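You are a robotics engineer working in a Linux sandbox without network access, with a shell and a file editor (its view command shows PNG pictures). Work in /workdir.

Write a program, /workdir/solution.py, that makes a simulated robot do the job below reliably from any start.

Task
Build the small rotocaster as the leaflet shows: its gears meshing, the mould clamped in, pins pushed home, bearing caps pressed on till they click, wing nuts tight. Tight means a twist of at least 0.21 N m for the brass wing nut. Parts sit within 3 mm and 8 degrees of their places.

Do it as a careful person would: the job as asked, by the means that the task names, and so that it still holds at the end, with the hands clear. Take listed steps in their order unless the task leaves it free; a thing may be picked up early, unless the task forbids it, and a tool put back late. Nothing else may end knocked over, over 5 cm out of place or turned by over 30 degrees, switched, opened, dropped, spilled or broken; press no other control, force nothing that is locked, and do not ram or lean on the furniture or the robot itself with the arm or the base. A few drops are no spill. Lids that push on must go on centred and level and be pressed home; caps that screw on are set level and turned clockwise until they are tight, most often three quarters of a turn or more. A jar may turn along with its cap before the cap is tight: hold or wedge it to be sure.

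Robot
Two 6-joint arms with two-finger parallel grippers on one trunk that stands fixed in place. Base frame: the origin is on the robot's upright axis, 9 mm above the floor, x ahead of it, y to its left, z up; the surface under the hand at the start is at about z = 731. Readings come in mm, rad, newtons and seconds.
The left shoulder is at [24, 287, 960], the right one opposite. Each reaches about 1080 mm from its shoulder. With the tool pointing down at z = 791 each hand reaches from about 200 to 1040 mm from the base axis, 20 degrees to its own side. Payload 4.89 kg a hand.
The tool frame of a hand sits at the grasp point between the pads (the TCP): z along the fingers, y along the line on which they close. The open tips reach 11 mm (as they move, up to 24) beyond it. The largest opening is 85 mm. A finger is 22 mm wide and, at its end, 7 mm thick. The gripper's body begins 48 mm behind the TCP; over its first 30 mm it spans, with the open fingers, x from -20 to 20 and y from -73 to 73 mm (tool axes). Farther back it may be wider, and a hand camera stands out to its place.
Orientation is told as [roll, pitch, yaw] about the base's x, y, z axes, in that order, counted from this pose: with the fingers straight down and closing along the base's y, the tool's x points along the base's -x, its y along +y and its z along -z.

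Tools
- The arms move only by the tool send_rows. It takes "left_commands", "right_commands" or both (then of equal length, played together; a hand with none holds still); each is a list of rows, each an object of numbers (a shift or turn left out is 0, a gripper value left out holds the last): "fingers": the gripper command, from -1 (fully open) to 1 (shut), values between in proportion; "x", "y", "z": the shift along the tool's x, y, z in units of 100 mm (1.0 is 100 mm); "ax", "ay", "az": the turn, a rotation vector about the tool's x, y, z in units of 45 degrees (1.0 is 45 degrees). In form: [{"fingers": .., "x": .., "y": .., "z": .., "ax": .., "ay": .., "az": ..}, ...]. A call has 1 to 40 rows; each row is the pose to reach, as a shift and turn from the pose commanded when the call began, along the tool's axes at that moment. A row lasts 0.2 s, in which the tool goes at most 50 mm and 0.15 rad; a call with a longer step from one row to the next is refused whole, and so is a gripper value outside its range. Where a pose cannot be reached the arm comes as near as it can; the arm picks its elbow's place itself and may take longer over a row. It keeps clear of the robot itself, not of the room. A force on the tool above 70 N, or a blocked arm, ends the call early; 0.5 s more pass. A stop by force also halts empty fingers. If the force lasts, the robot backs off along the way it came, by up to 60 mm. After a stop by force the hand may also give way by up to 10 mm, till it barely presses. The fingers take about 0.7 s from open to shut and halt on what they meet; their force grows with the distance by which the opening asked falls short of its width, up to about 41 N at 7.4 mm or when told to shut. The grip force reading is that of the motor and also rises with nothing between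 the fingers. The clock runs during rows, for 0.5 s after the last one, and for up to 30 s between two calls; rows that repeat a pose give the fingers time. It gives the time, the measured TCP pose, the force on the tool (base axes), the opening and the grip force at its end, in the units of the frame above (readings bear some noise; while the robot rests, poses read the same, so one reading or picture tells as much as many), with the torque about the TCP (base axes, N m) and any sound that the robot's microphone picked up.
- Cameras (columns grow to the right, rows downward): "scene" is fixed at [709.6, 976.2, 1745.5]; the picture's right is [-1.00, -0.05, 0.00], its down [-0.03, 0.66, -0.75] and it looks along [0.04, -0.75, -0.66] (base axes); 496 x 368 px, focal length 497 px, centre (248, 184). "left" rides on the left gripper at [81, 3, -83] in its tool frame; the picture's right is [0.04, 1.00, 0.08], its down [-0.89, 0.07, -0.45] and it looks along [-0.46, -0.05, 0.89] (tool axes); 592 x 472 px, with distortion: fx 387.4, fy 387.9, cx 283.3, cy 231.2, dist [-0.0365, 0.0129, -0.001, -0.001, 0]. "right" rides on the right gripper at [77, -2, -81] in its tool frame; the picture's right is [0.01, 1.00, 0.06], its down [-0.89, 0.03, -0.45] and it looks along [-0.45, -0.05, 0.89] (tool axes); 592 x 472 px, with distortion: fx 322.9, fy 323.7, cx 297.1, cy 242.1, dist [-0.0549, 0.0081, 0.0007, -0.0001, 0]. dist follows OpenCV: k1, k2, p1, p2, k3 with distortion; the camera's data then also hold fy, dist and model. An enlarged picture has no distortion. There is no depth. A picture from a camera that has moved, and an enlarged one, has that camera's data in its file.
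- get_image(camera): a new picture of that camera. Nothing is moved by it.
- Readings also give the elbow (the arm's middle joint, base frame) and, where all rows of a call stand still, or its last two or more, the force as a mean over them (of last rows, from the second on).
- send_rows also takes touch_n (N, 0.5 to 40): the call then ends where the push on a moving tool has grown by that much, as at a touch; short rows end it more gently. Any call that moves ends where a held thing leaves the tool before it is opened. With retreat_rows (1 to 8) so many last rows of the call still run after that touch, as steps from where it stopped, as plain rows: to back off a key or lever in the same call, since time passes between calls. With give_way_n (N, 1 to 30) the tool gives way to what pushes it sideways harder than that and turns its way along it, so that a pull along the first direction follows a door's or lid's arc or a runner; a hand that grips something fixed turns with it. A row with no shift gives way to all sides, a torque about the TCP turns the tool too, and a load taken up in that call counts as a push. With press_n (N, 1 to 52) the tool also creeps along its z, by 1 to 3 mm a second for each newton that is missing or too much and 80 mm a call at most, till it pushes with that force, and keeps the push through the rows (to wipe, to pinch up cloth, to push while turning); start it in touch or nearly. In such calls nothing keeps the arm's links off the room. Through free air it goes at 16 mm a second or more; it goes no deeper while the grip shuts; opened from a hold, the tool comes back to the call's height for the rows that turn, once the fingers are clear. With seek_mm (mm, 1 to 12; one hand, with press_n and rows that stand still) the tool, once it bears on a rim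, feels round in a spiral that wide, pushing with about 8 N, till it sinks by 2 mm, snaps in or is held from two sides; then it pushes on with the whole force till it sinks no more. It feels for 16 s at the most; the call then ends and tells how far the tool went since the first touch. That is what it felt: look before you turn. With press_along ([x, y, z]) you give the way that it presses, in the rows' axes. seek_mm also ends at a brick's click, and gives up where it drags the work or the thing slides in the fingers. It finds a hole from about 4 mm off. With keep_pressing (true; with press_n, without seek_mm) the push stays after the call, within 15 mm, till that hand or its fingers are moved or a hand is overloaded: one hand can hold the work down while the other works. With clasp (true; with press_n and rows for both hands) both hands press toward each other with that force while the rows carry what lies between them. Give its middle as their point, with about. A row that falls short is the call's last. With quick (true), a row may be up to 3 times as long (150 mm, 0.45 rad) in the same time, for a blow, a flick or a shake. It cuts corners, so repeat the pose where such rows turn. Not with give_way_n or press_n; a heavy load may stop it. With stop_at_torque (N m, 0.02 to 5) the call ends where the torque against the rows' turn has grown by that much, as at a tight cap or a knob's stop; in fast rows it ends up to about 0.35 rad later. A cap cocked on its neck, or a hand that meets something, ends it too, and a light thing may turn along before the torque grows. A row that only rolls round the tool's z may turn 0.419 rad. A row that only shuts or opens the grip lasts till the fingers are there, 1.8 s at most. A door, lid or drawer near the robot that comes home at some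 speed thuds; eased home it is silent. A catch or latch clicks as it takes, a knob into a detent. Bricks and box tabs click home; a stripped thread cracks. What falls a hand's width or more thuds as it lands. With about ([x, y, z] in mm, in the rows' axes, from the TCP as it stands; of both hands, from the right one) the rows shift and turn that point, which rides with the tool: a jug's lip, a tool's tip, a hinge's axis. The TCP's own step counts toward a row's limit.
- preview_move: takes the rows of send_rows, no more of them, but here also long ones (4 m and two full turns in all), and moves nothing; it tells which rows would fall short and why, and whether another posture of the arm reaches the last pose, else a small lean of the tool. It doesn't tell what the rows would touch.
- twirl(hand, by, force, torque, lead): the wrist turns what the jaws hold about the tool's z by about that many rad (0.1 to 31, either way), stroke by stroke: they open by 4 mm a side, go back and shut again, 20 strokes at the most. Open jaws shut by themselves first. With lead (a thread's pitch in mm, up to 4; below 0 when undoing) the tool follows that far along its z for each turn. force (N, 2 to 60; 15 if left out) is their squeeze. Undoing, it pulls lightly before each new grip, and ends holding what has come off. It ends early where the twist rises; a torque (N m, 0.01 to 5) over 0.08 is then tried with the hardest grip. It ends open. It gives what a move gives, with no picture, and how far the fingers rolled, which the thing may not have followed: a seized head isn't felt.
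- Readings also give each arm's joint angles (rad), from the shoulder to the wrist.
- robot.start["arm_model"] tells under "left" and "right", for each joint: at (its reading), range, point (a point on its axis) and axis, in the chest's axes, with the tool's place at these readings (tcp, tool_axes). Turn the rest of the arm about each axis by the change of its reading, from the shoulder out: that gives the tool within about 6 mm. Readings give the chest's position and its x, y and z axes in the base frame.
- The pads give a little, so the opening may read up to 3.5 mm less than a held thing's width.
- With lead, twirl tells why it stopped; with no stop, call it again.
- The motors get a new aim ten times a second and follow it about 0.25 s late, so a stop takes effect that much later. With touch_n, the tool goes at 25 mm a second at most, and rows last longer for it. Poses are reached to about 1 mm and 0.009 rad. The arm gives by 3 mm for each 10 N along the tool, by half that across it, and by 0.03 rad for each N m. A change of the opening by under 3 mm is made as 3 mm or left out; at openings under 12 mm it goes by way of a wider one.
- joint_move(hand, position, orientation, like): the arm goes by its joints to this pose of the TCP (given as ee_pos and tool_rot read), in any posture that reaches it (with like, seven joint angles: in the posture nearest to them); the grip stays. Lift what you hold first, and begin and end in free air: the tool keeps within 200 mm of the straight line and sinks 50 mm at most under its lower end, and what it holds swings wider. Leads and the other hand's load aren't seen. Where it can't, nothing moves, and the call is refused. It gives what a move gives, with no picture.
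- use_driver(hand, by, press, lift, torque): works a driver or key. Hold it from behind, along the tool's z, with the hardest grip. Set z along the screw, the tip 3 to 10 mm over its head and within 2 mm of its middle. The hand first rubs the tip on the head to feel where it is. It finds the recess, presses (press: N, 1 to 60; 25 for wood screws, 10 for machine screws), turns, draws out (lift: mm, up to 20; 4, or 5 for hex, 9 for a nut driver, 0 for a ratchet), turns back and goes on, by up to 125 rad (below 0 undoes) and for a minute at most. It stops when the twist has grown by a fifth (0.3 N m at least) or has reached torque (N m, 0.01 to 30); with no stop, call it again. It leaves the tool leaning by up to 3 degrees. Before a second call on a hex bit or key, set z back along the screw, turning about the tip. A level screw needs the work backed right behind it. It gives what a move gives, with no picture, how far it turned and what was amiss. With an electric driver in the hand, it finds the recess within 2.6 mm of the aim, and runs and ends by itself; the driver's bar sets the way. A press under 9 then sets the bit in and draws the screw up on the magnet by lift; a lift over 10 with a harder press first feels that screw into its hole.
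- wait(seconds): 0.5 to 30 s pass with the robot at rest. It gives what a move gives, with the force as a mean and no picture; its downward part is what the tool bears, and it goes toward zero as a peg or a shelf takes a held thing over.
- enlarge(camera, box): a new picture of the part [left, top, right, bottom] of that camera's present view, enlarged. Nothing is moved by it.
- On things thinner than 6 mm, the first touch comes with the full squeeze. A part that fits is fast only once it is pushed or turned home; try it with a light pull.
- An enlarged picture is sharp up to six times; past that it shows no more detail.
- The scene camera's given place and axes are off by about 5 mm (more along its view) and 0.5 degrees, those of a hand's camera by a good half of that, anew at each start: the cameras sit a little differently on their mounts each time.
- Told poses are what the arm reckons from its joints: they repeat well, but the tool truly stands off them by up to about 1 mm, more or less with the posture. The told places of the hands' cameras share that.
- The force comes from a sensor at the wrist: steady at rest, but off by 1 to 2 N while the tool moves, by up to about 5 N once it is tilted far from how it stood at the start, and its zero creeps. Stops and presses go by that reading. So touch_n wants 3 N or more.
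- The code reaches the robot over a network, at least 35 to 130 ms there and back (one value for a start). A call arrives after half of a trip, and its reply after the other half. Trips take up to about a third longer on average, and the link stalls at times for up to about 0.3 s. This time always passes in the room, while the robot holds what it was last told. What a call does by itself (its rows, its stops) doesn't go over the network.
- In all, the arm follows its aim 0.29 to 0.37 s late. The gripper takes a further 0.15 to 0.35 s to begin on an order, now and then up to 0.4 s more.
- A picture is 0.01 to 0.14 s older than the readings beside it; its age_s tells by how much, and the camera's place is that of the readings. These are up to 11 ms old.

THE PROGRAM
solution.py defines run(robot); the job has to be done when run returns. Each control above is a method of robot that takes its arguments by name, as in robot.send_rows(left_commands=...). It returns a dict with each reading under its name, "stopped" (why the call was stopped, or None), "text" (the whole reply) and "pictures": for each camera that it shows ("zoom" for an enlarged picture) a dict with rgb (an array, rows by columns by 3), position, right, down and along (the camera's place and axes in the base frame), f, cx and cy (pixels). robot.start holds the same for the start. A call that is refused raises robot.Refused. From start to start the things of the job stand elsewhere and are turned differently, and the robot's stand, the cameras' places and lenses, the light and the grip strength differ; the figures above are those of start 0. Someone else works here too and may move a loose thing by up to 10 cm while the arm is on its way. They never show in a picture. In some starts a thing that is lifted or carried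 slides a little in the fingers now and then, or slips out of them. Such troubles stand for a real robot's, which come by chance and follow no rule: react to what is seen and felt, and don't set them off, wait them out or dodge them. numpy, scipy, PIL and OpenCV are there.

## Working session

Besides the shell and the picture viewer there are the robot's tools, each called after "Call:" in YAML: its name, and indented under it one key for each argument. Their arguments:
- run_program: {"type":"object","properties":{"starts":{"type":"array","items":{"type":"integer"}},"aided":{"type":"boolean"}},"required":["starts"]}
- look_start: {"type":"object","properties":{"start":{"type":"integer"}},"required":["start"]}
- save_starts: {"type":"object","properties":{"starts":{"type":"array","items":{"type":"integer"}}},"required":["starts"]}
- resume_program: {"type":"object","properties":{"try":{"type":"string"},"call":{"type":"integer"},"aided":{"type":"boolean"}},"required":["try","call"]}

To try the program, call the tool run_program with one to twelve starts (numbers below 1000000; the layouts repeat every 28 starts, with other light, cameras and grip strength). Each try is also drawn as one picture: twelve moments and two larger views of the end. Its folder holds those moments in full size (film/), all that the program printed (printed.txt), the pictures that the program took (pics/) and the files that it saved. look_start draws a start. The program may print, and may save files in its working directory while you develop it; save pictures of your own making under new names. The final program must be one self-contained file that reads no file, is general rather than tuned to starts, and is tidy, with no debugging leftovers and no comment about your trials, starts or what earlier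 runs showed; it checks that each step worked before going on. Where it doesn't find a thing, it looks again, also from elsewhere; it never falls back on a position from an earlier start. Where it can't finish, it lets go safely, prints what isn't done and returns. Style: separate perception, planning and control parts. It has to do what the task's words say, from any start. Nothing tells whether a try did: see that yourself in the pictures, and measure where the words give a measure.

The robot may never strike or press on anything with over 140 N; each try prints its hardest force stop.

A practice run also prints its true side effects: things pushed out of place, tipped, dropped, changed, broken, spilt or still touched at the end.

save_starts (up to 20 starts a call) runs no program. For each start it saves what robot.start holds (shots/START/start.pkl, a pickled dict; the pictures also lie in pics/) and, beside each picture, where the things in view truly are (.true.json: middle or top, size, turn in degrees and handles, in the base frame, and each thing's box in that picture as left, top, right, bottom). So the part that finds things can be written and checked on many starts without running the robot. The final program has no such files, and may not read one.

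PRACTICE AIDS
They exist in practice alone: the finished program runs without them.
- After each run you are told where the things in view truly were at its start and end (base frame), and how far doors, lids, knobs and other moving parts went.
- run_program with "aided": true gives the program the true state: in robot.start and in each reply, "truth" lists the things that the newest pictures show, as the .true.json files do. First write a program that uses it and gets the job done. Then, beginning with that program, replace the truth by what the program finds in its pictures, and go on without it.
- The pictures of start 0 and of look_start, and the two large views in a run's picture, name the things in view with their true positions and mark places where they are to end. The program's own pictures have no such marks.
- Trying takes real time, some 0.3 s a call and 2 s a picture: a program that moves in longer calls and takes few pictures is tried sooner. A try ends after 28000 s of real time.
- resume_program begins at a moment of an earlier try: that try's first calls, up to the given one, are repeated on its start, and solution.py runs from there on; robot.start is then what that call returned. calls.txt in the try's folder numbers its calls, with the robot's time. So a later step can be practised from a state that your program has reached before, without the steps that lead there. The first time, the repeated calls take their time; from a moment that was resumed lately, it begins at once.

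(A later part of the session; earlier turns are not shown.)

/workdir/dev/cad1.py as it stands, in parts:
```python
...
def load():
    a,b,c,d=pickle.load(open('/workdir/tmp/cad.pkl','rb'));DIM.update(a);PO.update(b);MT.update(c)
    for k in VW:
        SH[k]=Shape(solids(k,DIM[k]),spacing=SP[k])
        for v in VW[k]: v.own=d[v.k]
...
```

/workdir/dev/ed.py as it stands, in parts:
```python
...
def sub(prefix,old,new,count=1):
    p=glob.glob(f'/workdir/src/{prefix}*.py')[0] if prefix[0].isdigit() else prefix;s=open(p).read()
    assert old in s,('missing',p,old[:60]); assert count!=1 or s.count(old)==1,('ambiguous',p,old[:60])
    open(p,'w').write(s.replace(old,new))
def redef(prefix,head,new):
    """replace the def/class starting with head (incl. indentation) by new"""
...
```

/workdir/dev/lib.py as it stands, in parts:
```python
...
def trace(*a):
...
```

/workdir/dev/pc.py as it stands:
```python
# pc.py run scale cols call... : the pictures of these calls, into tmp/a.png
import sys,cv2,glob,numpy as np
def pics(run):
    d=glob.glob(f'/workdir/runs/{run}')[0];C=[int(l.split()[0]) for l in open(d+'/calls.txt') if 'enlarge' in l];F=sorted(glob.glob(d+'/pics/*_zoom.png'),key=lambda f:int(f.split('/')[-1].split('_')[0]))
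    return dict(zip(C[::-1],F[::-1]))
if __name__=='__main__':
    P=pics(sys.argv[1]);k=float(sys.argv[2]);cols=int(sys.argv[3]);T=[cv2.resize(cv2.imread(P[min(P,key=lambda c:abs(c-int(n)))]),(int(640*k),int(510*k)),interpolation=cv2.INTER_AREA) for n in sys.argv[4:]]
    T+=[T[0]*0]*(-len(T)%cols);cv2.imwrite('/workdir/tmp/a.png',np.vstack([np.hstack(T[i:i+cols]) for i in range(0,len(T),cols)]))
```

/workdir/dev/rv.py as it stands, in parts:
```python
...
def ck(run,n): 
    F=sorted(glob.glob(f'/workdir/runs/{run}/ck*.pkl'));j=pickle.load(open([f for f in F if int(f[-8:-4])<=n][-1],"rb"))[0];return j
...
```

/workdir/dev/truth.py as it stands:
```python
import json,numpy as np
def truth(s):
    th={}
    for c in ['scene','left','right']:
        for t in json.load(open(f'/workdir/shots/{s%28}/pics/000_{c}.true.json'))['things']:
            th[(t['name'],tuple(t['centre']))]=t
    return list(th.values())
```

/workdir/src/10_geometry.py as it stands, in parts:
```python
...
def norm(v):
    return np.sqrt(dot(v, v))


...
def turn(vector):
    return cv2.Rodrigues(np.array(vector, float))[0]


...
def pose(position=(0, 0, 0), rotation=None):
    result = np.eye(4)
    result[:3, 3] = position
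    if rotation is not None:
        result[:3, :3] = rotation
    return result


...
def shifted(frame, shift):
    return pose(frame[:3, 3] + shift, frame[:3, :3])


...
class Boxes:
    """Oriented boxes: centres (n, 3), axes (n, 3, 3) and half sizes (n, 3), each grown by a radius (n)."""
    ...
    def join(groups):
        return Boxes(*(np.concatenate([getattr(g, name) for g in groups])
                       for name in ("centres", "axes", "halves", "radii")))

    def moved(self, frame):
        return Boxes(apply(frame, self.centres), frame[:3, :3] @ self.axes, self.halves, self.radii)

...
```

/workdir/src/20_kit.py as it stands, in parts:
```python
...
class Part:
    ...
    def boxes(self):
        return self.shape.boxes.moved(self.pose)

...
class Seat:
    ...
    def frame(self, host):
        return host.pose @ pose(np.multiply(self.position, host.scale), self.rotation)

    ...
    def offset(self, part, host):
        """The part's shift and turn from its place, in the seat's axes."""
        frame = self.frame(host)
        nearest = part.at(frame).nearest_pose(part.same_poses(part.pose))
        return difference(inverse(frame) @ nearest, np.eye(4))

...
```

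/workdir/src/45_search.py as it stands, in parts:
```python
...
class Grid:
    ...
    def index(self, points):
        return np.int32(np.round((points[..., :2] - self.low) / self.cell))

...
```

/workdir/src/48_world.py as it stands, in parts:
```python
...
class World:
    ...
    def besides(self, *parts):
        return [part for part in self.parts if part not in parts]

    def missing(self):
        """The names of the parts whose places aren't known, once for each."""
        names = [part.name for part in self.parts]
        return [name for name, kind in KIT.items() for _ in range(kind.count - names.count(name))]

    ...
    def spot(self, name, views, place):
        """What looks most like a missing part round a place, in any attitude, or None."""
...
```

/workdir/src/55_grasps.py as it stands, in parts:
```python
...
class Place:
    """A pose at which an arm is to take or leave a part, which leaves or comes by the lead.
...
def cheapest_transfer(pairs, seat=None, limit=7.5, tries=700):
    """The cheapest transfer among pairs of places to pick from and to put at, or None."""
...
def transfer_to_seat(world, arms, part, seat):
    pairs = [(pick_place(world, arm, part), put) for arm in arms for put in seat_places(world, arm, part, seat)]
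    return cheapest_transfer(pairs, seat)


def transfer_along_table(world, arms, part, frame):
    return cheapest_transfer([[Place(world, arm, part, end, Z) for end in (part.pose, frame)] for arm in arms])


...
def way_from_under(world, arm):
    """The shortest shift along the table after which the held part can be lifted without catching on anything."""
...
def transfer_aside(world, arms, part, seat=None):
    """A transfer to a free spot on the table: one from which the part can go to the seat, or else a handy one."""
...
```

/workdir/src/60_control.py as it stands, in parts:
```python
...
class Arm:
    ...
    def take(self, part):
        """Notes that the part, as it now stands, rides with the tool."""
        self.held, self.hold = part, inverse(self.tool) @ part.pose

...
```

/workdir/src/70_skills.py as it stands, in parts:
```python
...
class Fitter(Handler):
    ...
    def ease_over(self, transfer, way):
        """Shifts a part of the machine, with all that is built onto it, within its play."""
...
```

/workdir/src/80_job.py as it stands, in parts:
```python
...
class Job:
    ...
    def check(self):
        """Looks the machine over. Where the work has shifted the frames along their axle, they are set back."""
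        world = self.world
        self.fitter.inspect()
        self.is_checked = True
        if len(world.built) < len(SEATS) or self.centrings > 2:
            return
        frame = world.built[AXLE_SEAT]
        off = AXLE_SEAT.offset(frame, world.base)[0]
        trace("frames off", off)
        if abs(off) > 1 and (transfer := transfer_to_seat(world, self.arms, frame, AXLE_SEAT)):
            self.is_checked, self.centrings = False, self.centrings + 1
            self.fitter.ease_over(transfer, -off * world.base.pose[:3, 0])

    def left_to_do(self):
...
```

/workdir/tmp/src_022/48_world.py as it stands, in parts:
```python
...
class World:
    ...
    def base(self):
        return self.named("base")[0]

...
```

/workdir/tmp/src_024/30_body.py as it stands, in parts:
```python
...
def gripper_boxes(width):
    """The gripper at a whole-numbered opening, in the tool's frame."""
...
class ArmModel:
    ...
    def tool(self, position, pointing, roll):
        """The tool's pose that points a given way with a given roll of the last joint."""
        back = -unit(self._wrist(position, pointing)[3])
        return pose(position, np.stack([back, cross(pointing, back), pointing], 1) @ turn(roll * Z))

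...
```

```bash
cd /workdir && cat src/20_kit.py
```

```text
# ======================================================================================================================
# The kit
# ======================================================================================================================
# Each part is drawn as it stands in the machine: x along the base toward the crank, y toward the gears, z up.

SIDES = (1, -1)
HALF_TURN = turn(np.pi * Z)
UPSIDE_DOWN = turn(np.pi * X)


@dataclass
class Pinch:
    """A place where the pads can hold a part.

    It has a middle, a line of closing, a width, a cost for how poor it is, and the least depth of the tips beyond it.
    """
    point: tuple
    axis: np.ndarray
    width: float
    cost: float = 0.0
    depth: float = -2.5


@dataclass
class Kind:
    """A kind of part.

    Alike lists the turns that leave it the same, and the spacing is that of its edges' samples. Some kinds look the
    same upside down.
    """
    count: int
    solids: list
    pinches: list
    alike: tuple = ()
    spacing: float = 3.0
    hides_its_top: bool = False


def both_sides(make):
    return [item for side in SIDES for item in make(side)]


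KIT = {
    "rest": Kind(
        2, [box(18, 156, (0, 108.8), "orange", 1.2)],
        [Pinch((0, y, 96), X, 18, abs(y) / 40) for y in (0, 30, -30, 62, -62)],
        (HALF_TURN,), 6, hides_its_top=True),
    "base": Kind(
        1, [box(340, 190, (0, 20), "pine", 0.8)] + both_sides(lambda s: [
            box((124 * s, 166 * s), 88, (20, 54), "pine", 0.8), box((135.5 * s, 154.5 * s), 57, (20, 54)),
            rod((124 * s, 0, 41), s * X, 42, 9), box((40.5 * s, 59.5 * s), 157, (9, 20)),
            rod((145 * s, 36.3, 54), Z, 0.3, 8, "steel"), rod((145 * s, -36.3, 54), Z, 0.3, 8, "steel")]),
        [Pinch((145, y, 41), X, 42, abs(y) / 60) for y in (0, 30, -30)],
        (HALF_TURN,), 6),
    "upright": Kind(
        2, [box(18, 56, (0, 116), "pine", 1.2), box(18, 11, (105, 116), None, 1.2), rod((-9, 0, 21.6), X, 18, 9)]
        + both_sides(lambda s: [rod((0, 18 * s, 116), Z, 10, 6, "beech", 1.5)]),
        [Pinch((0, 0, 100), Y, 56), Pinch((0, 0, 94), X, 18, 0.2)]
        + both_sides(lambda s: [Pinch((0, 16 * s, 100), X, 18, 0.6)]),
        (HALF_TURN,)),
    "inner frame": Kind(
        1, [box(140, 108, (0, 12), "beech", 0.8), box(88, 52, (6, 12)),
            rod((0, -54, 12), -Y, 28, 8, "steel"), rod((0, 54, 12), Y, 46.5, 8, "steel"),
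            rough(rod((0, 100.5, 12), Y, 5, 13, "brass")), rough(rod((0, 105.5, 12), Y, 2.5, 22, "brass"))]
        + both_sides(lambda s: [
            box(140, (40 * s, 54 * s), (12, 24), "beech", 0.8), box((56 * s, 70 * s), 80, (12, 24), "beech", 0.8),
            rod((0, 54 * s, 12), s * Y, 9, 16, "steel"), rod((0, 47 * s, 24), Z, 47.4, 6, "steel", 1)]),
        both_sides(lambda s: [Pinch((63 * s, 0, 15.5), X, 14), Pinch((0, 47 * s, 52), Y, 6, 3),
                              Pinch((60 * s, 0, 12), Z, 24, 2)]),
        spacing=4),
    "outer frame": Kind(
        1, [box((156, 176), 8, (8, 16), "steel", 0.5), rough(box((-118, -110), (-10, 103), (1.2, 22.8), "black")),
            rod((-110, 92.7, 12), X, 86, 6, "steel"), rod((-24, 92.7, 12), X, 10, 12, "brass"),
            rough(rod((-14, 92.7, 12), X, 2.5, 22, "brass")), rough(rod((-11.5, 92.7, 12), X, 5, 13, "brass")),
            box((-97, -87), (80, 100), (5, 19), "steel", 0.5), box((-45, -35), (80, 100), (5, 19), "steel", 0.5)]
        + both_sides(lambda s: [
            box(210, (64 * s, 80 * s), (0, 24), "pine", 0.8), box((89 * s, 105 * s), 128, (0, 24), "pine", 0.8),
            box(9, (64 * s, 80 * s), (7.7, 24), None, 0.8), rod((105 * s, 0, 12), s * X, 51, 10, "steel"),
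            rod((127 * s, 0, 12), s * X, 8, 18, "steel"), rod((15, 72 * s, 24), Z, 10, 6, "beech", 1.5),
            rod((-15, 72 * s, 24), Z, 10, 6, "beech", 1.5)]),
        [Pinch((14, 72, 12), Y, 16), Pinch((0, -72, 12), Y, 16, 0.3)]
        + both_sides(lambda s: [Pinch((97, 24 * s, 12), X, 16, 2)]),
        spacing=4),
    "mould": Kind(
        1, [box(86, 50, (0, 46), "white", 1), rod((43, 0, 23), X, 8, 17.5, "black", 1)],
        [Pinch((x, 0, 36), Y, 50, abs(x) / 40) for x in (0, 18, -18, 31, -31)]
        + [Pinch((x, 14, 23), Z, 46, 1) for x in (0, -31)],
        hides_its_top=True),
    "clamp bar": Kind(
        1, [box(20, 120, (0, 12), "beech", 0.8)] + both_sides(lambda s: [rod((0, 47 * s, 0), Z, 12, 7.7)]),
        [Pinch((0, y, 6), X, 20, abs(y) / 30) for y in (0, 25, -25)] + [Pinch((0, 0, 6), Z, 12, 1)],
        (HALF_TURN,), hides_its_top=True),
    "crank": Kind(
        1, [box((0, 22), (-72, 12), 22, "black", 0.8), box((0, 20), 9, 9),
            rod((22, -60, 0), X, 34, 18, "orange", 3)],
        [Pinch((11, -39.5, 0), X, 22), Pinch((36, -60, 0), Y, 18, 1), Pinch((11, -30, 0), Z, 22, 2)]),
    "long cap": Kind(
        2, [box(18, 56, (0, 16), "blue", 0.6)] + both_sides(lambda s: [rod((0, 18 * s, 0), Z, 16, 7)]),
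        [Pinch((0, 0, 8), Y, 56), Pinch((0, 0, 8), X, 18, 0.3)],
        (HALF_TURN,), 2, hides_its_top=True),
    "short cap": Kind(
        2, [box(44, 16, (0, 16), "yellow", 0.6)] + both_sides(lambda s: [rod((15 * s, 0, 0), Z, 16, 7)]),
        [Pinch((0, 0, 8), X, 44), Pinch((0, 0, 8), Y, 16, 0.3)],
        (HALF_TURN,), 2, hides_its_top=True),
    "pin": Kind(
        2, [box((0, 26), 18, 18, "red", 2), rod((0, 0, 0), -X, 40, 8, "beech", 2)],
        [Pinch((14, 0, 0), Y, 18), Pinch((-7, 0, 0), X, 66, 3)],
        tuple(turn(k * np.pi / 2 * X) for k in (1, 2, 3)), 2),
    "wing nut": Kind(
        2, [rod((0, 0, 0), Z, 7, 13.8, "brass", 1), rod((0, 0, 0), Z, 7, 6.6)]
        + both_sides(lambda s: [box((9.3 * s, 14.2 * s), 3.4, (9, 15), "brass", 0.3),
                                rough(box((5.9 * s, 12.3 * s), 3.4, (2, 13), "brass", 0, turn(0.6 * s * Y)))]),
        [Pinch((0, 0, 4), Y, 13.8, 0, 0), Pinch((0, 0, 10), Y, 3.4, 1, 0), Pinch((0, 0, 12), X, 28.4, 3, 0)],
        (HALF_TURN,), 1.2),
}


@lru_cache(maxsize=64)
def shape_of(name, scale):
    return Shape(KIT[name].solids, scale, KIT[name].spacing)


@dataclass(eq=False)
class Part:
    """One part of the kit, where it is believed to be."""
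    name: str
    scale: float
    pose: np.ndarray

    @property
    def kind(self):
        return KIT[self.name]

    @property
    def shape(self):
        return shape_of(self.name, round(self.scale, 4))

    @property
    def centre(self):
        return apply(self.pose, self.shape.centre)

    @property
    def corners(self):
        return apply(self.pose, self.shape.corners)

    @property
    def boxes(self):
        return self.shape.boxes.moved(self.pose)

    @property
    def is_upright(self):
        return max(frame[2, 2] for frame in self.same_poses(self.pose)) > 0.98

    def at(self, frame):
        return replace(self, pose=frame)

    def turned(self, frame, rotation):
        """A pose of the part, turned about the middle of its main solid."""
        middle = self.shape.solids[0].centre
        return frame @ pose(middle - rotation @ middle, rotation)

    def same_poses(self, frame):
        """The poses that are as good as the given one."""
        return [frame] + [self.turned(frame, rotation) for rotation in self.kind.alike]

    def lookalike_poses(self, frame):
        """The poses in which the part looks as it does in the given one."""
        return self.same_poses(frame) + self.same_poses(self.turned(frame, UPSIDE_DOWN)) * self.kind.hides_its_top

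    def nearest_pose(self, frames):
        return max(frames, key=lambda frame: np.sum(frame[:3, :3] * self.pose[:3, :3]))

    def blocks(self, eye, points):
        """For each point, whether the part lies between it and the eye."""
        way, middle = points - eye, self.centre - eye
        near = norm(np.clip(way @ middle / dot(way, way), 0, 1)[:, None] * way - middle) < self.shape.radius
        if near.any():
            back = inverse(self.pose)
            near[near] = self.shape.blocks(apply(back, eye), apply(back, points[near]))
        return near


@dataclass(eq=False)
class Seat:
    """Where a part goes on its host, over what depth it is guided, and along which of its own axes it goes in.

    The nose is the point of the part that goes in first. The backing is the point of the machine, in the base's
    frame, that has to be held against a level push. The play is how far the part may shift and turn once it is home.
    """
    name: str
    host: str
    position: tuple
    depth: float
    way: np.ndarray = field(default_factory=lambda: -Z)
    rotation: np.ndarray = field(default_factory=lambda: np.eye(3))
    nose: tuple = (0, 0, 0)
    backing: tuple = None
    play: tuple = (0.7, 0.7, 0.2, 0.015, 0.015, 0.02)

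    def frame(self, host):
        return host.pose @ pose(np.multiply(self.position, host.scale), self.rotation)

    def poses(self, part, host):
        """The poses in which the part may go in; a nut may start at any angle."""
        if self.name == "wing nut":
            return [self.frame(host) @ pose(rotation=turn(angle * DEG * Z)) for angle in range(0, 360, 30)]
        return part.same_poses(self.frame(host))

    def direction(self, host):
        return self.frame(host)[:3, :3] @ self.way

    def mouth(self, host):
        return apply(self.frame(host), (self.nose - self.way * self.depth) * host.scale)

    def offset(self, part, host):
        """The part's shift and turn from its place, in the seat's axes."""
        frame = self.frame(host)
        nearest = part.at(frame).nearest_pose(part.same_poses(part.pose))
        return difference(inverse(frame) @ nearest, np.eye(4))

    def excess(self, part, host):
        off = self.offset(part, host)
        return off - np.clip(off, np.negative(self.play), self.play)

    def holds(self, part, host, leeway=1.0):
        """Whether the part is home."""
        off = self.excess(part, host) / leeway
        return norm(cross(off[:3], self.way)) < 2 and -1.3 < off[:3] @ self.way < 4 and norm(off[3:]) < 5 * DEG

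    def guides(self, part, host):
        """Whether the part has gone in, at least part of the way."""
        off = self.excess(part, host)
        return (norm(cross(off[:3], self.way)) < 2 + self.depth / 10 and abs(off[:3] @ self.way) < self.depth - 1
                and norm(cross(off[3:], self.way)) < 8 * DEG)


# The leaflet's steps, in its order.
SEATS = [
    *(Seat("upright", "base", (145 * s, 0, 20), 34, play=(0.7, 0.7, 0.1, 0.03, 0.03, 0.02)) for s in SIDES),
    *(Seat("pin", "base", (166 * s, 0, 41), 40, -X, rotation, (-40, 0, 0), (-166 * s, 0, 41), (0.5, 2, 2, 9, 0.1, 0.1))
      for s, rotation in zip(SIDES, (np.eye(3), HALF_TURN))),
    *(Seat("rest", "base", (50 * s, 0, 9), 11, play=(0.7, 0.7, 0.1, 0.005, 0.06, 0.01)) for s in SIDES),
    Seat("outer frame", "base", (0, 0, 117.5), 16, play=(2.5, 1.5, 0.3, 0.03, 0.003, 0.01)),
    *(Seat("long cap", "upright", (0, 0, 116), 10) for s in SIDES),
    Seat("inner frame", "outer frame", (0, 0, 0), 21, play=(0.7, 1.5, 0.3, 0.005, 0.03, 0.01)),
    *(Seat("short cap", "outer frame", (0, -72 * s, 24), 10) for s in SIDES),
    Seat("mould", "inner frame", (0, 0, 6), 6, play=(1.2, 1.2, 0.1, 0.005, 0.005, 0.03)),
    Seat("clamp bar", "inner frame", (0, 0, 52), 19.4, play=(1, 1, 0.2, 0.02, 0.015, 0.02)),
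    *(Seat("wing nut", "inner frame", (0, -47 * s, 64), 7.4, play=(0.3, 0.3, 0.7, 0.01, 0.01, 9)) for s in SIDES),
    Seat("crank", "outer frame", (156.5, 0, 12), 19.5, -X, backing=(-166, 0, 41), play=(0.5, 1, 1, 0.14, 0.04, 0.04)),
]
AXLE_SEAT = next(seat for seat in SEATS if seat.name == "outer frame")
```

```bash
cd /workdir && cat src/48_world.py && cat dev/rv.py dev/ed.py
```

```text
# ======================================================================================================================
# Perception: what is known of the table and the parts on it
# ======================================================================================================================

WORK_AREA = (np.array([430.0, -1000]), np.array([1350.0, 1000]))
LEAST_QUALITY = 0.35


class World:
    """The table and the parts.

    The machine is the base and the parts that have been built into their seats. The site is where it is to stand.
    Lost parts are kept as they were last known.
    """

    def __init__(self, cameras, views):
        heights = []
        for camera in cameras:
            learn_colours(camera, views)
            specks, colours = calibrate(camera, views)
            heights.extend(specks[likeness(colours, camera, "table") > 0.5, 2])
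        self.floor = np.percentile(heights, 22)
        self.table = TableMap(WORK_AREA, self.floor, views, [])
        bases = [entry for scale in (0.95, 1.03) for entry in find_standing(
            Part("base", scale, np.eye(4)), 1, self.floor, self.table, views, [], scale_doubt=0.02)]
        quality, base = max(bases, key=lambda entry: entry[0], default=(0, None))
        if quality < LEAST_QUALITY / 2:
            raise Setback("the base wasn't seen")
        base.pose = max(base.same_poses(base.pose), key=lambda frame: frame[1, 0])
        self.base, self.site, self.parts, self.built = base, base.pose, [base], {}
        self.moved, self.lost = [], []
        self.add_standing(views)
        guesses = [Guess([part], (5, 5, 3, 1e-5, 1e-5, 0.1)) for part in self.parts]
        fit(guesses, views, self.parts, (3, 2, 2, 1.5, 1.2, 1), scale_doubt=0.01,
            cameras={camera: (2, 2, 2, 0.004, 0.004, 0.004) for camera in cameras})
        self.floor = np.median([-part.boxes.reach(-Z) for part in self.parts])
        self.add_standing(views)
        self.table = TableMap(WORK_AREA, self.floor, views, self.parts)

    @property
    def scale(self):
        return self.base.scale

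    @property
    def machine(self):
        return [self.base, *self.built.values()]

    def loose(self, name=None):
        return [part for part in self.parts if part not in self.machine and name in (None, part.name)]

    def besides(self, *parts):
        return [part for part in self.parts if part not in parts]

    def missing(self):
        """The names of the parts whose places aren't known, once for each."""
        names = [part.name for part in self.parts]
        return [name for name, kind in KIT.items() for _ in range(kind.count - names.count(name))]

    def host(self, seat):
        """The part of the machine that bears the seat; of two alike, the one that was built on in the same turn."""
        hosts = [self.built.get(other) for other in SEATS if other.name == seat.host] or [self.base]
        return hosts[[other for other in SEATS if other.name == seat.name].index(seat) % len(hosts)]

    def has_gone_in(self, part):
        return any(seat.name == part.name and self.host(seat) and seat.guides(part, self.host(seat)) for seat in SEATS)

    def obstacles(self, without=(), with_table=True):
        level = self.floor if with_table else self.floor - 100
        return Boxes.join([Boxes.of([box((300, 1500), 2400, (level - 100, level)), *self.table.strangers])]
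                          + [part.boxes for part in self.besides(*without)])

    def has_room_for(self, part):
        """Whether the part is over the table and doesn't reach into a known one."""
        points = apply(part.pose, part.shape.faces[0] - 1.5 * part.shape.faces[1])
        inside = [other.shape.contains(apply(inverse(other.pose), points)) for other in self.parts]
        return self.table.holds(part.centre) and np.any([*inside, points[:, 2] < self.floor - 2], 0).mean() < 0.08

    def forget(self, part):
        self.parts.remove(part)
        self.built = {seat: other for seat, other in self.built.items() if other is not part}
        self.lost.insert(0, part)

    def add_standing(self, views):
        """Adds those of the missing parts that stand upright on the table."""
        for name in dict.fromkeys(self.missing()):
            blank, count = Part(name, self.scale, np.eye(4)), self.missing().count(name)
            for quality, part in find_standing(blank, count, self.floor, self.table, views, self.parts):
                if quality > LEAST_QUALITY and self.has_room_for(part) and name in self.missing():
                    self.parts.append(part)

    def spot(self, name, views, place):
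        """What looks most like a missing part round a place, in any attitude, or None."""
        blank, area = Part(name, self.scale, np.eye(4)), (place[:2] - 260, place[:2] + 260)
        shape, clues = blank.shape, [Clues(view, self, self.parts) for view in views]
        frames = likely_poses(shape, random_poses(shape, clues, area, self.floor), clues, self.floor)
        frames = [*likely_poses(shape, varied(shape, frames, CUBE_TURNS), clues, self.floor), *frames]
        frames = [frame for frame in frames if self.table.holds(blank.at(frame).centre)] or frames
        frames += [lost.pose for lost in self.lost if lost.name == name]
        quality, shown, part = best_free_fit(blank, frames, views, self.parts, self.floor)
        trace("spot", name, quality, shown, part.centre, views, [part])
        return part if quality > 0.8 * LEAST_QUALITY else None

    def add_stray(self, part, views):
        """Adds a spotted part if close views bear it out."""
        quality, shown, part = best_free_fit(part, [part.pose], views, self.parts, self.floor)
        trace("stray", part.name, quality, shown, part.centre - self.floor * Z, part.pose[2, :3], self.has_room_for(part), views, [part])
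        if quality > 1.2 * LEAST_QUALITY and self.has_room_for(part):
            last = next((lost for lost in self.lost if lost.name == part.name), part.at(np.eye(4)))
            part.pose = last.nearest_pose(part.lookalike_poses(part.pose))
            self.parts.append(part)

    def straighten(self):
        """Takes out of the machine's measured poses what the play in its seats can't account for."""
        offsets = {seat: seat.offset(self.built[seat], self.host(seat)).clip(np.negative(seat.play), seat.play)
                   for seat in SEATS if seat in self.built and self.host(seat)}
        yaw = np.arctan2(self.base.pose[1, 0], self.base.pose[0, 0])
        self.base.pose = pose(np.r_[self.base.pose[:2, 3], self.floor], turn(yaw * Z))
        for seat, off in offsets.items():
            self.built[seat].pose = seat.frame(self.host(seat)) @ small_pose(off)

    def load_of(self, host):
        """A part of the machine with all that is built onto it."""
        return [host] + [load for seat, part in self.built.items() if self.host(seat) is host
                         for load in self.load_of(part)]

    def fit_as_one(self, parts, frames, views, doubt, spans):
        """Fits parts that move as one from poses of the first, till one is good enough. Gives the best guess."""
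        best, most = None, -np.inf
        for frame in frames:
            guess = Guess([part.at(frame @ inverse(parts[0].pose) @ part.pose) for part in parts], doubt, frame[:3, :3])
            fit([guess], views, self.besides(*parts) + guess.parts, spans, self.floor)
            score = guess.evidence - 0.5 * norm(guess.parts[0].corners - parts[0].corners).max()
            best, most = (guess, score) if score > most else (best, most)
            if best.agreement > 0.72 or most == 0:
                break
        if best.agreement > 0.45:
            for part, seen in zip(parts, best.parts):
                part.pose = seen.pose
        return best

    def likely_bases(self, views):
        """Yields the base's pose, and then the poses round about that the views speak for."""
        yield self.base.pose
        places = [(inverse(self.base.pose) @ part.pose, solid) for part in self.machine for solid in part.shape.solids]
        whole = Shape([replace(solid, centre=apply(frame, solid.centre), axes=frame[:3, :3] @ solid.axes)
                       for frame, solid in places if not solid.is_rod], spacing=8)
        steps = DICE.normal(0, (100, 100, 0, 0, 0, 0.5), (5000, 6)) * DICE.random((5000, 1))
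        frames = varied(whole, [self.base.pose], turns(steps[:, 3:]), steps[:, :3])
        clues = [Clues(view, self, self.loose()) for view in views]
        yield from likely_poses(whole, frames, clues, self.floor - 1, (1, 1, 0, 0, 0, 0.5))

    def follow_frames(self, views):
        """Finds how each frame, with all that is built onto it, has moved within its play."""
        for seat, part in self.built.items():
            if part.name.endswith("frame"):
                steps = [share * step for step in np.diag(seat.play) for share in (-0.7, 0.7, -1.4, 1.4)]
                starts = [part.pose] + [part.pose @ small_pose(step) for step in steps]
                self.fit_as_one(self.load_of(part), starts, views, seat.play, (2, 1.5, 1))

    def locate_machine(self, views):
        """Fits the machine as a whole, with what is on its way in. Tells whether it was found, or is hardly in view."""
        entering = [part for part in self.loose() if self.has_gone_in(part)]
        self.straighten()
        before = self.base.pose
        found = self.fit_as_one(self.machine + entering, self.likely_bases(views), views, LEVEL_DOUBT,
                                np.geomspace(8, 1.5, 6))
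        trace("machine", found.agreement, found.sought, difference(self.base.pose, before))
        self.follow_frames(views)
        return found.agreement > 0.45 or found.sought < 150

    def recheck(self, part, views):
        """Forgets a part if the views show that it is gone. Gives its new pose if they show well that it has moved."""
        quality, shown, seen = fitted_freely(part, views, self.besides(part), self.floor)
        moved = norm(seen.corners - part.corners).mean()
        if shown > 0.5: trace("review", part.name, quality, shown, moved)
        if shown > 0.5 and quality < 0.6 * LEAST_QUALITY:
            trace("gone", part.name, quality, shown, views, [part])
            self.forget(part)
        return seen.pose if shown > 0.8 and quality > 1.5 * LEAST_QUALITY and moved > 3 else None

    def review(self, views):
        """Brings all that is known up to date with good views."""
        if not self.locate_machine(views):
            raise Setback("the machine isn't where it was")
        for part in self.besides(self.base):
            if (frame := self.recheck(part, views)) is not None:
                part.pose = frame
                self.built = {seat: other for seat, other in self.built.items()
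                              if other is not part or not self.host(seat) or seat.holds(part, self.host(seat), 1.5)}

    def confirm(self, part, view):
        """Fits a part that hasn't been tipped to a close view. A loose one that it doesn't show is forgotten."""
        if part in self.machine or self.has_gone_in(part):
            if not self.locate_machine([view]) and part is self.base:
                raise Setback("the base isn't where it was")
            return
        quality, seen = fitted_nearby(part, [view], self.besides(part))
        trace("confirm", part.name, quality, [view], [seen])
        if quality < LEAST_QUALITY:
            self.forget(part)
            raise Setback(f"the {part.name} isn't where it was")
        part.pose = seen.pose

    def measure(self, part, guesses, own, other):
        """Fits the machine and a part at it to both hands' views, and tells whether both were seen well.

        The arms differ a little on where things are, so the other hand's camera may shift for this once.
        """
        views, camera = [own, other], other.camera
        self.straighten()
        before = {known: known.pose for known in self.parts}
        for is_retry in (False, True):
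            other.camera = replace(camera)
            cameras = {other.camera: (1, 1, 1, 0.002, 0.002, 0.002)}
            if is_retry:
                self.locate_machine(views)
            machine = Guess(self.machine, (3, 3, 1, 0.003, 0.003, 0.02))
            fit([machine], views, self.parts, np.geomspace(3 if is_retry else 8, 1.5, 6), self.floor, cameras)
            if machine.agreement > 0.7:
                break
        self.follow_frames(views)
        part.pose = best_guess(guesses, views, self.besides(part), self.floor)
        guess = Guess([part], (1, 1, 1, 0.02, 0.02, 0.02))
        rest = [Guess([known], (0.5, 0.5, 0.5, 0.005, 0.005, 0.005)) for known in self.machine]
        fit([guess, *rest], views, self.parts, (1.5, 1.5, 1.2, 1, 0.8, 0.6), self.floor, cameras)
        trace("measure" + "!" * is_retry, round(100 * machine.agreement), *[f"{g.parts[0].name[0]}{g.agreement * 100:.0f}" for g in [guess, *rest] if g.sought > 20 or g is guess], views, [part, *self.machine])
        if guess.agreement > 0.45 and sum(known.evidence for known in rest) > 0:
            return True
        for known, frame in before.items():
            known.pose = frame
        return False
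import lib
from sv import *
from pc import pics
def ck(run,n): 
    F=sorted(glob.glob(f'/workdir/runs/{run}/ck*.pkl'));j=pickle.load(open([f for f in F if int(f[-8:-4])<=n][-1],"rb"))[0];return j
def views_of(run,calls,job):
    V=[];P=pics(run)
    for n in calls:
        f=P[n];j=json.load(open(f[:-3]+'json'));j['rgb']=cv2.imread(f)[...,::-1].copy()
        arm=max(job.arms,key=lambda a:a.model.side*j['position'][1]) if 'camera' not in j else [a for a in job.arms if a.hand in str(j['camera'])][0];tool=camera_frame(j)@inverse(arm.mount)
        V.append(View(j,arm.camera,arm.body(tool,60)))
    return V
def show(V,parts,k=.5): cv2.imwrite('/workdir/tmp/a.png',np.hstack([cv2.resize(overlay(v,parts),(int(640*k),int(510*k)),interpolation=cv2.INTER_AREA) for v in V]))
import glob
def sub(prefix,old,new,count=1):
    p=glob.glob(f'/workdir/src/{prefix}*.py')[0] if prefix[0].isdigit() else prefix;s=open(p).read()
    assert old in s,('missing',p,old[:60]); assert count!=1 or s.count(old)==1,('ambiguous',p,old[:60])
    open(p,'w').write(s.replace(old,new))
def redef(prefix,head,new):
    """replace the def/class starting with head (incl. indentation) by new"""
    p=glob.glob(f'/workdir/src/{prefix}*.py')[0];L=open(p).read().split('\n')
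    I=[i for i,l in enumerate(L) if l.startswith(head)];assert len(I)==1,(head,I);i=I[0];ind=len(head)-len(head.lstrip());j=i+1
    while j<len(L) and (not L[j].strip() or len(L[j])-len(L[j].lstrip())>ind): j+=1
    while not L[j-1].strip(): j-=1
    if not new:
        while not L[i-1].strip(): i-=1
    L[i:j]=new.strip('\n').split('\n') if new else [];open(p,'w').write('\n'.join(L))
```

```bash
cd /workdir/dev && export OMP_NUM_THREADS=1 OPENBLAS_NUM_THREADS=1 && cat > t1.py <<'E'
from rv import *
for s in (45,49,54,64):
    j=ck(f'024_start{s}',9999);w=j.world;w.built={SEATS[k]:p for k,(s_,p) in enumerate(sorted(w.built.items(),key=lambda e:SEATS.index(e[0])))} if len(w.built)==17 else w.built
    f=w.built[AXLE_SEAT]
    for room in (2.5,1.2):
        t=cheapest_transfer([[Place(w,a,f,f.pose,Z,room=room)]*2 for a in j.arms]);print(s,w.scale,room,len(w.built),t and (t.arm.hand,t.cost,t.grasp.points,t.pick.opening,t.pick.tool[:3,2]))
E
python3 t1.py; cat ../src/50_planning.py
```

```text
45 1.0390948041238994 2.5 17 ('right', np.float64(2.0105090413278237), array([100.79,  24.94,  12.47]), np.float64(22.6256), array([ 0.01,  0.  , -1.  ]))
45 1.0390948041238994 1.2 17 ('right', np.float64(2.0105090413278237), array([100.79,  24.94,  12.47]), np.float64(22.6256), array([ 0.01,  0.  , -1.  ]))
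49 0.964579047738388 2.5 17 None
49 0.964579047738388 1.2 17 ('left', np.float64(2.0027746278517284), array([93.57, 23.15, 11.58]), np.float64(19.4336), array([-0.,  0., -1.]))
54 1.0518530600516682 2.5 17 ('right', np.float64(2.0005008315265345), array([102.03, -25.25,  12.62]), np.float64(20.8304), array([ 0.,  0., -1.]))
54 1.0518530600516682 1.2 17 ('right', np.float64(2.0005008315265345), array([102.03, -25.25,  12.62]), np.float64(22.8304), array([ 0.,  0., -1.]))
64 0.9997121265533782 2.5 17 None
64 0.9997121265533782 1.2 17 ('left', np.float64(2.0063370670681024), array([ 96.97, -23.99,  12.  ]), np.float64(21.9952), array([ 0., -0., -1.]))
# ======================================================================================================================
# Planning: ways for the arms, and places to look from
# ======================================================================================================================

ROW_SHIFT, ROW_TURN = 45.0, 0.135
MARGIN = 18.0


def glide(model, start, goal):
    """Poses, one to a row, along which the tool's place, its pointing and the last joint all change evenly."""
    ends = np.array([np.r_[tool[:3, 3], tool[:3, 2], model.roll(tool)] for tool in (start, goal)])
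    count = int(norm(goal[:3, 3] - start[:3, 3]) / ROW_SHIFT) + 1
    while True:
        poses = [model.tool(state[:3], unit(state[3:6]), state[6]) for state in np.linspace(*ends, count + 1)]
        widest = max(norm(difference(a, b)[3:]) for a, b in itertools.pairwise(poses))
        if widest < ROW_TURN or count > 150:
            return poses[1:]
        count = int(count * widest / ROW_TURN) + 1


def within_reach(model, tool):
    """The pose, drawn in toward the arm's root as far as it takes to reach it."""
    pointing, roll, inward = tool[:3, 2], model.roll(tool), unit((model.root - tool[:3, 3]) * (1, 1, 0))
    for _ in range(20):
        if model.slack(tool) < 8:
            tool = model.tool(tool[:3, 3] + 12 * inward, pointing, roll)
    return tool


def backed_off(tool, distance):
    return tool @ pose(-distance * Z)


def strain(model, tools):
    """How awkward poses are for an arm: by their lean, the stretch and the roll; endless where out of reach."""
    lean = np.arccos(np.clip(-tools[..., 2, 2], -1, 1))
    return (lean / 0.7) ** 2 + np.maximum(0, 50 - model.slack(tools)) / 45 + (model.roll(tools) / 4.5) ** 2 + np.where(
        model.slack(tools) < 0, np.inf, 0)


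class Surroundings:
    """What one arm has to keep clear of."""

    def __init__(self, world, arm):
        other = arm.other.body()
        self.arm, self.table = arm, world.table
        self.boxes = Boxes.join([world.obstacles([arm.held]), replace(other, radii=other.radii + 20)])

    def gap(self, tool, width=None):
        """The room about the arm and its load at a pose; below zero also where the pose is out of bounds."""
        arm = self.arm
        loads = [arm.held.at(tool @ arm.hold)] if arm.held else []
        if arm.model.slack(tool) < -2 or tool[0, 3] < 330 or not all(self.table.holds(load.centre) for load in loads):
            return -np.inf
        return Boxes.join([arm.body(tool, width), *(load.boxes for load in loads)]).gap(self.boxes, MARGIN)

    def way_out(self, width):
        """Poses that lead the arm from where it stands to where it is free, with as little ado as will do."""
        start = self.arm.aim
        ways = [distance * unit(way) for distance in (0, 25, 50, 90)
                for way in (Z, -start[:3, 2], Z - X, Z + X, Z + Y, Z - Y)]
        way = next((way for way in ways if self.gap(shifted(start, way), width) > 0), ways[0])
        return [shifted(start, share * way) for share in np.linspace(0, 1, int(norm(way) / 10) + 1)]

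    def route(self, goal, width=None, roundabout=True):
        """Poses, one to a row, that lead the arm to the goal and ease it in there, or None."""
        model, (*way_out, start) = self.arm.model, self.way_out(width)
        ends = [(tool[:3, 3], self.gap(tool, width)) for tool in (start, goal)]
        if ends[1][1] < 0.5:
            return None

        def is_clear(tool):
            needed = [max(gap, 0) - 1 + 0.12 * max(0, norm(tool[:3, 3] - end) - 40) for end, gap in ends]
            return self.gap(tool, width) >= min(margin, *needed)

        for count, stops in enumerate(itertools.islice(self._detours(start, goal), 150 if roundabout else 9)):
            margin = np.interp(count, (40, 120), (MARGIN, 4))
            poses = [tool for a, b in itertools.pairwise([start, *stops, goal]) for tool in glide(model, a, b)]
            if all(map(is_clear, poses)) and all(is_clear(between(a, b, share)) for share in (1 / 3, 2 / 3)
                                                 for a, b in itertools.pairwise([start, *poses])):
                poses = [*way_out, start, *poses]
                return poses[1:-1] + [between(poses[-2], goal, share) for share in (0.55, 0.85, 1)]
        return None

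    def _detours(self, start, goal):
        """Yields lists of poses to go by: none, ever higher ones, ones to the arm's own side, then random ones."""
        model, level = self.arm.model, max(start[2, 3], goal[2, 3])

        def over(outs, rise, spread=0):
            ups = [shifted(tool, np.r_[DICE.normal(0, spread, 2), max(0, level + rise - tool[2, 3])]) for tool in outs]
            stops = [outs[0], *(within_reach(model, tool) for tool in ups), outs[1]]
            return [tool for tool in stops if min(norm(difference(tool, end)) for end in (start, goal)) > 1]

        yield []
        for rise, back in itertools.product((0, 50, 110, 180, 260), (0, 70)):
            yield over([backed_off(tool, back) for tool in (start, goal)], rise)
        for first, last, rise in itertools.product((200, 400, 0), (0, 250), (0, 90, 200)):
            yield over([shifted(start, first * model.side * Y), shifted(goal, last * model.side * Y)], rise)
        while True:
            outs = [shifted(tool, DICE.choice([0, 30, 100]) * DICE.normal((-0.5, model.side, 1), 1))
                    for tool in (start, goal)]
            yield over(outs, DICE.uniform(30, 250), DICE.choice([15, 80]))


def parking_pose(arm, floor):
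    return tool_down((470, 560 * arm.model.side, floor + 330))


def edge_information(part, eye, focus, spread, screens):
    """What the part's edges near a point tell an eye about its shift and turn there, as a 6 x 6 matrix."""
    points, tangents, outward = part.shape.outline(apply(inverse(part.pose), eye))
    points, tangents = apply(part.pose, points + outward), tangents @ part.pose[:3, :3].T
    seen = np.nonzero(norm(points - focus) < norm(points - focus).min() + spread)[0]
    step = len(seen) // 100 + 1
    seen = seen[::step]
    for screen in screens:
        seen = seen[~screen.blocks(eye, points[seen])]
    normals = unit(cross(points[seen] - eye, tangents[seen]))
    slopes = np.c_[normals, cross(points[seen] - focus, normals) / min(part.shape.radius, 60)]
    return step * slopes.T @ slopes


def measuring_worth(world, arm, parts, focus):
    """A measure of how much an eye adds to the arm's own view of the parts about a point."""
    screens, spread = [arm.body(), *world.parts], np.clip(parts[0].shape.radius, 65, 120)
    known = [edge_information(part, arm.eye, focus, spread, screens) / 4 + np.eye(6) for part in parts]
    return lambda eye: np.log(norm(cross(unit(eye - focus), unit(arm.eye - focus))) + 0.01) - sum(
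        np.log(np.trace(np.linalg.inv(edge_information(part, eye, focus, spread, screens) + information)))
        for part, information in zip(parts, known))


def searching_worth(world, focus, spread, eyes):
    """A measure of how much an eye adds to the earlier ones' views of the surroundings of a point."""
    spots = focus + spread * np.array([(x, y, 0) for x in np.linspace(-1, 1, 7) for y in np.linspace(-1, 1, 7)])

    def shown(eye):
        return ~np.any([part.blocks(eye, spots) for part in world.parts], 0)

    weights = 1 / (1 + np.sum([shown(eye) for eye in eyes], 0))
    return lambda eye: np.log(np.sum(weights * shown(eye)) * unit(eye - focus)[2] ** 0.5 + 0.1) + 1.5 * np.log(
        min([norm(cross(unit(eye - focus), unit(other - focus))) for other in eyes] + [0.7]) + 0.01)


def viewing_poses(world, arm, focus, distance, worth):
    """Yields poses from which the arm's camera faces a point, those first that are worth most and soon reached."""
    bearings = [(a * DEG, e * DEG) for a in range(0, 360, 20) for e in (15, 30, 48, 70)]
    outward = np.array([(np.cos(a) * np.cos(e), np.sin(a) * np.cos(e), np.sin(e)) for a, e in bearings])
    spins = np.array([turn(k * np.pi / 6 * Z) @ turn(0.25 * Y) for k in range(12)])
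    tools = np.tile(np.eye(4), (len(outward), 2, len(spins), 1, 1))
    tools[..., :3, :3] = frame_along(-outward)[:, None, None] @ spins
    distances = np.array([distance, distance + 110])[:, None]
    tools[..., :3, 3] = focus + distances[..., None] * outward[:, None, None] - tools[..., :3, :3] @ arm.mount[:3, 3]
    turning = norm(tools[..., :3, 2] - arm.aim[:3, 2]) + np.abs(arm.model.roll(tools) - arm.model.roll(arm.aim))
    effort = (np.maximum(norm(tools[..., :3, 3] - arm.aim[:3, 3]) / ROW_SHIFT, turning / ROW_TURN) / 60
              + (distances - distance) / 400 + arm.dislike(tools) / 3)
    effort[arm.model.slack(tools) < 10] = np.inf
    for k in np.nonzero(np.isfinite(effort).any((1, 2)))[0]:
        effort[k] -= worth(focus + distance * outward[k])
    surroundings = Surroundings(world, arm)
    for k in np.argsort(effort, axis=None)[:np.isfinite(effort).sum()]:
        if surroundings.gap(tools.reshape(-1, 4, 4)[k]) >= MARGIN:
            yield tools.reshape(-1, 4, 4)[k]
```

```bash
cd /workdir/dev && export OMP_NUM_THREADS=1 OPENBLAS_NUM_THREADS=1 && python3 - <<'E'
from ed import *
redef('55','def transfer_along_table','''
def level_transfer(world, arms, part, frame, room=2.5):
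    """A transfer in which the part isn't lifted."""
    return cheapest_transfer([[Place(world, arm, part, end, Z, room=room) for end in (part.pose, frame)] for arm in arms])
''')
sub('57','transfer_along_table','level_transfer')
sub('80','''        off = AXLE_SEAT.offset(frame, world.base)[0]
        trace("frames off", off)
        if abs(off) > 1 and (transfer := transfer_to_seat(world, self.arms, frame, AXLE_SEAT)):
            self.is_checked, self.centrings = False, self.centrings + 1
            self.fitter.ease_over(transfer, -off * world.base.pose[:3, 0])
''','''        way = -AXLE_SEAT.offset(frame, world.base)[0] * world.base.pose[:3, 0]
        trace("frames off", way)
        if norm(way) > 1 and (transfer := level_transfer(world, self.arms, frame, shifted(frame.pose, way), room=1)):
            self.is_checked, self.centrings = False, self.centrings + 1
            self.fitter.ease_over(transfer, way)
''')
E
cat > t1.py <<'E'
from rv import *
j=ck('024_start46',285);w=j.world
print([ (p.name) for p in w.parts], w.missing(), len(w.built))
D=pickle.load(open('../runs/024_start46/d0278.pkl','rb'));p=D[0].spot('outer frame',D[3],D[2])
w.parts=[q for q in w.parts if q.name!='outer frame']+[p]
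t=transfer_aside(w,j.arms,p);a=t.arm;a.tool=t.pick.tool;a.width=16;a.take(p);print(way_from_under(w,a))
for q in w.besides(p):
    print(q.name,[round(p.at(shifted(p.pose,z*Z)).boxes.gap(q.boxes,30),1) for z in (0,10,20,30)])
E
python3 t1.py; cat lib.py
```

```text
['base', 'rest', 'rest', 'upright', 'upright', 'inner frame', 'mould', 'clamp bar', 'crank', 'long cap', 'long cap', 'short cap', 'short cap', 'pin', 'wing nut', 'wing nut', 'pin'] ['outer frame'] 2
[0] spot outer frame 0.72 1.79 [735.25 186.72 757.47]
[0. 0. 0.]
base [np.float64(-0.6), np.float64(-0.5), np.float64(0.4), np.float64(3.5)]
rest [30, 30, 30, 30]
rest [30, 30, 30, 30]
upright [30, 30, 30, 30]
upright [np.float64(14.5), np.float64(14.5), np.float64(14.5), np.float64(14.5)]
inner frame [30, 30, 30, 30]
mould [30, 30, 30, 30]
clamp bar [30, 30, 30, 30]
crank [30, 30, 30, 30]
long cap [30, 30, 30, 30]
long cap [30, 30, 30, 30]
short cap [30, 30, 30, 30]
short cap [30, 30, 30, 30]
pin [30, 30, 30, 30]
wing nut [30, 30, 30, 30]
wing nut [30, 30, 30, 30]
pin [np.float64(1.7), np.float64(-2.8), np.float64(-7.6), np.float64(-12.5)]
import glob,pickle,sys,time,os,json,traceback
sys.path.insert(0,'/workdir/dev')
for _f in sorted(glob.glob(os.environ.get('SRC','/workdir/src')+'/*.py')): exec(compile(open(_f).read(),_f,'exec'))
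from mont import montage
from truth import truth
np.set_printoptions(suppress=True,linewidth=160,precision=2)
cv2.setNumThreads(1)
T0=time.time()
class Counted:
    """robot wrapper that counts calls"""
    n=0;t=0;stop=99;live=False;text='';log=None;setbacks=[];hook=None;quiet=False
    def __init__(s,r): s.r=r;s.start=r.start;s.Refused=r.Refused;Counted.live=True;Counted.log=open('log.txt','w')
    def __getattr__(s,k):
        if k.startswith('_'): raise AttributeError(k)
        def f(**a):
            if Counted.hook: Counted.hook(k,a)
            o=getattr(s.r,k)(**a);Counted.n+=1;Counted.t=o.get('t',Counted.t);Counted.text=o['text'];return o
        return f
    def __reduce__(s): return (int,())
class Halt(BaseException): pass
def overlay(v,parts):
    im=v.rgb[...,::-1].copy()
    for p in parts:
        P,_=visible_edges(v,p,parts,min(-q.boxes.reach(-Z) for q in parts))
        for u in v.project(apply(p.pose,P)): cv2.circle(im,tuple((u*16).astype(int).tolist()),12,(255,0,255),-1,cv2.LINE_AA,4)
    return im
def say(*a):
    if not Counted.quiet: print(f'[{Counted.n}]',*[round(float(x),2) if isinstance(x,(float,np.floating)) else x for x in a],flush=True,file=Counted.log or sys.stdout)
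def trace(*a):
    a=list(a)
    if a[0]=='reply':
        if not (a[2] or a[1] and 'as was asked' not in a[1] and 'torque' not in a[1]): return
        a=[(a[1] or '')[:90],a[2].split('\n')[0]]
    if a[0]=='dump':
        if Counted.live: pickle.dump(a[1:],open(f'd{Counted.n:04d}.pkl','wb'))
        return
    if a[0]=='route':
        _,w,arm,goal,opening,route=a
        if route: return
        s=Surroundings(w,arm);a=['no route',arm.hand,s.gap(arm.aim,opening),s.gap(goal,opening),goal[:3,3]]
    if a[0]=='seek': a=['seek',' '.join(l for l in a[1].split('\n') if not l.startswith(('left_','right_','chest','t:')))[:300]]
    if a[0]=='setback': Counted.setbacks.append(f'{Counted.n}:{a[1]}'[:60]);a=['SETBACK',a[1]]
    if a[0]=='checkpoint':
        j=a[1];k=len(j.world.built) if j.world else -1;Counted.job=j
        if Counted.live: pickle.dump((j,Counted.n),open(f'ck{Counted.n:04d}.pkl','wb'))
        say(f'== built {k} t {Counted.t:.0f} real {time.time()-T0:.0f}',*(j.world.missing() if j.world else []))
        if k>=Counted.stop: raise Halt
        return
    for i,x in enumerate(a):
        if isinstance(x,list) and x and isinstance(x[0],View):
            if Counted.live:
                n=f'v{Counted.n:04d}';cv2.imwrite(n+'.jpg',np.hstack([cv2.resize(overlay(v,a[i+1]),(640,510),interpolation=cv2.INTER_AREA) for v in x]))
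            a[i:]=[]
            break
    say(*a)
def dev_run(robot,resume=None,stop=99):
    global Job
    Counted.stop=stop;robot=Counted(robot);Real=Job
    if resume:
        job,Counted.n=pickle.load(open(resume,'rb'));job.rig.robot=robot
        def Job(r):
            globals()['Job']=Real;return job
    try: run(robot)
    except Halt: pass
    except Exception:
        say(traceback.format_exc());print('CRASH',traceback.format_exc()[-400:])
    print(f'calls {Counted.n} t {Counted.t:.0f} real {time.time()-T0:.0f} setbacks {len(Counted.setbacks)}')
def seat_no(k): return SEATS[k]
Seat.__reduce__=lambda s:(seat_no,(SEATS.index(s),))
```

```bash
cd /workdir/dev && export OMP_NUM_THREADS=1 OPENBLAS_NUM_THREADS=1 && cat >> t1.py <<'E'
obstacles = w.obstacles([p], with_table=False)
load = Boxes.join([p.boxes, gripper_boxes(round(a.width)).moved(a.tool)])
print(load.gap(obstacles,1),[ (s.centre,s.half) if hasattr(s,'half') else s for s in w.table.strangers])
for d in (15,35,60):
  print(d,[int(min(load.moved(pose(step)).gap(obstacles, 1) for step in np.r_[np.linspace(0, way, 8), np.linspace(way, way + LIFT * Z, 8)])) for way in [d * turn(angle * DEG * Z)[0] for angle in range(0,360,20)]])
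E
python3 t1.py | tail -4
```

```text
-0.5777977619059698 [(array([1195.  , -262.5 ,  901.71]), array([107.5,  20. , 160. ])), (array([1195.  , -222.5 ,  901.71]), array([107.5,  20. , 160. ])), (array([1192.5 , -182.5 ,  899.21]), array([105. ,  20. , 157.5])), (array([1205.  , -142.5 ,  901.71]), array([122.5,  20. , 160. ])), (array([1205.  , -102.5 ,  901.71]), array([122.5,  20. , 160. ])), (array([1202.5 ,  -62.5 ,  901.71]), array([125.,  20., 160.])), (array([1200.  ,  -22.5 ,  901.71]), array([122.5,  20. , 160. ])), (array([1197.5 ,   17.5 ,  901.71]), array([125.,  20., 160.])), (array([1197.5 ,   57.5 ,  901.71]), array([125.,  20., 160.])), (array([1195.  ,   97.5 ,  901.71]), array([127.5,  20. , 160. ])), (array([1195.  ,  137.5 ,  901.71]), array([127.5,  20. , 160. ])), (array([1147.5 ,  167.5 ,  854.21]), array([ 75. ,  10. , 112.5])), (array([1252.5 ,  170.  ,  779.21]), array([25. , 12.5, 37.5])), (array([1175.  ,  230.  ,  775.46]), array([22.5 ,  7.5 , 33.75])), (array([1175.  ,  245.  ,  775.46]), array([22.5 ,  7.5 , 33.75])), (array([1167.5 ,  350.  ,  764.21]), array([15. ,  7.5, 22.5])), (array([1167.5 ,  365.  ,  764.21]), array([15. ,  7.5, 22.5]))]
15 [-13, -13, -13, -14, -15, -14, -13, -13, -13, -9, -11, -15, -17, -18, -17, -15, -11, -10]
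35 [-13, -18, -23, -25, -23, -25, -23, -17, -13, -10, -19, -10, -4, -2, -4, -10, -19, -9]
60 [-13, -25, -19, -19, -19, -19, -19, -25, -13, -15, -6, -1, -2, -3, -2, -2, -8, -13]
```

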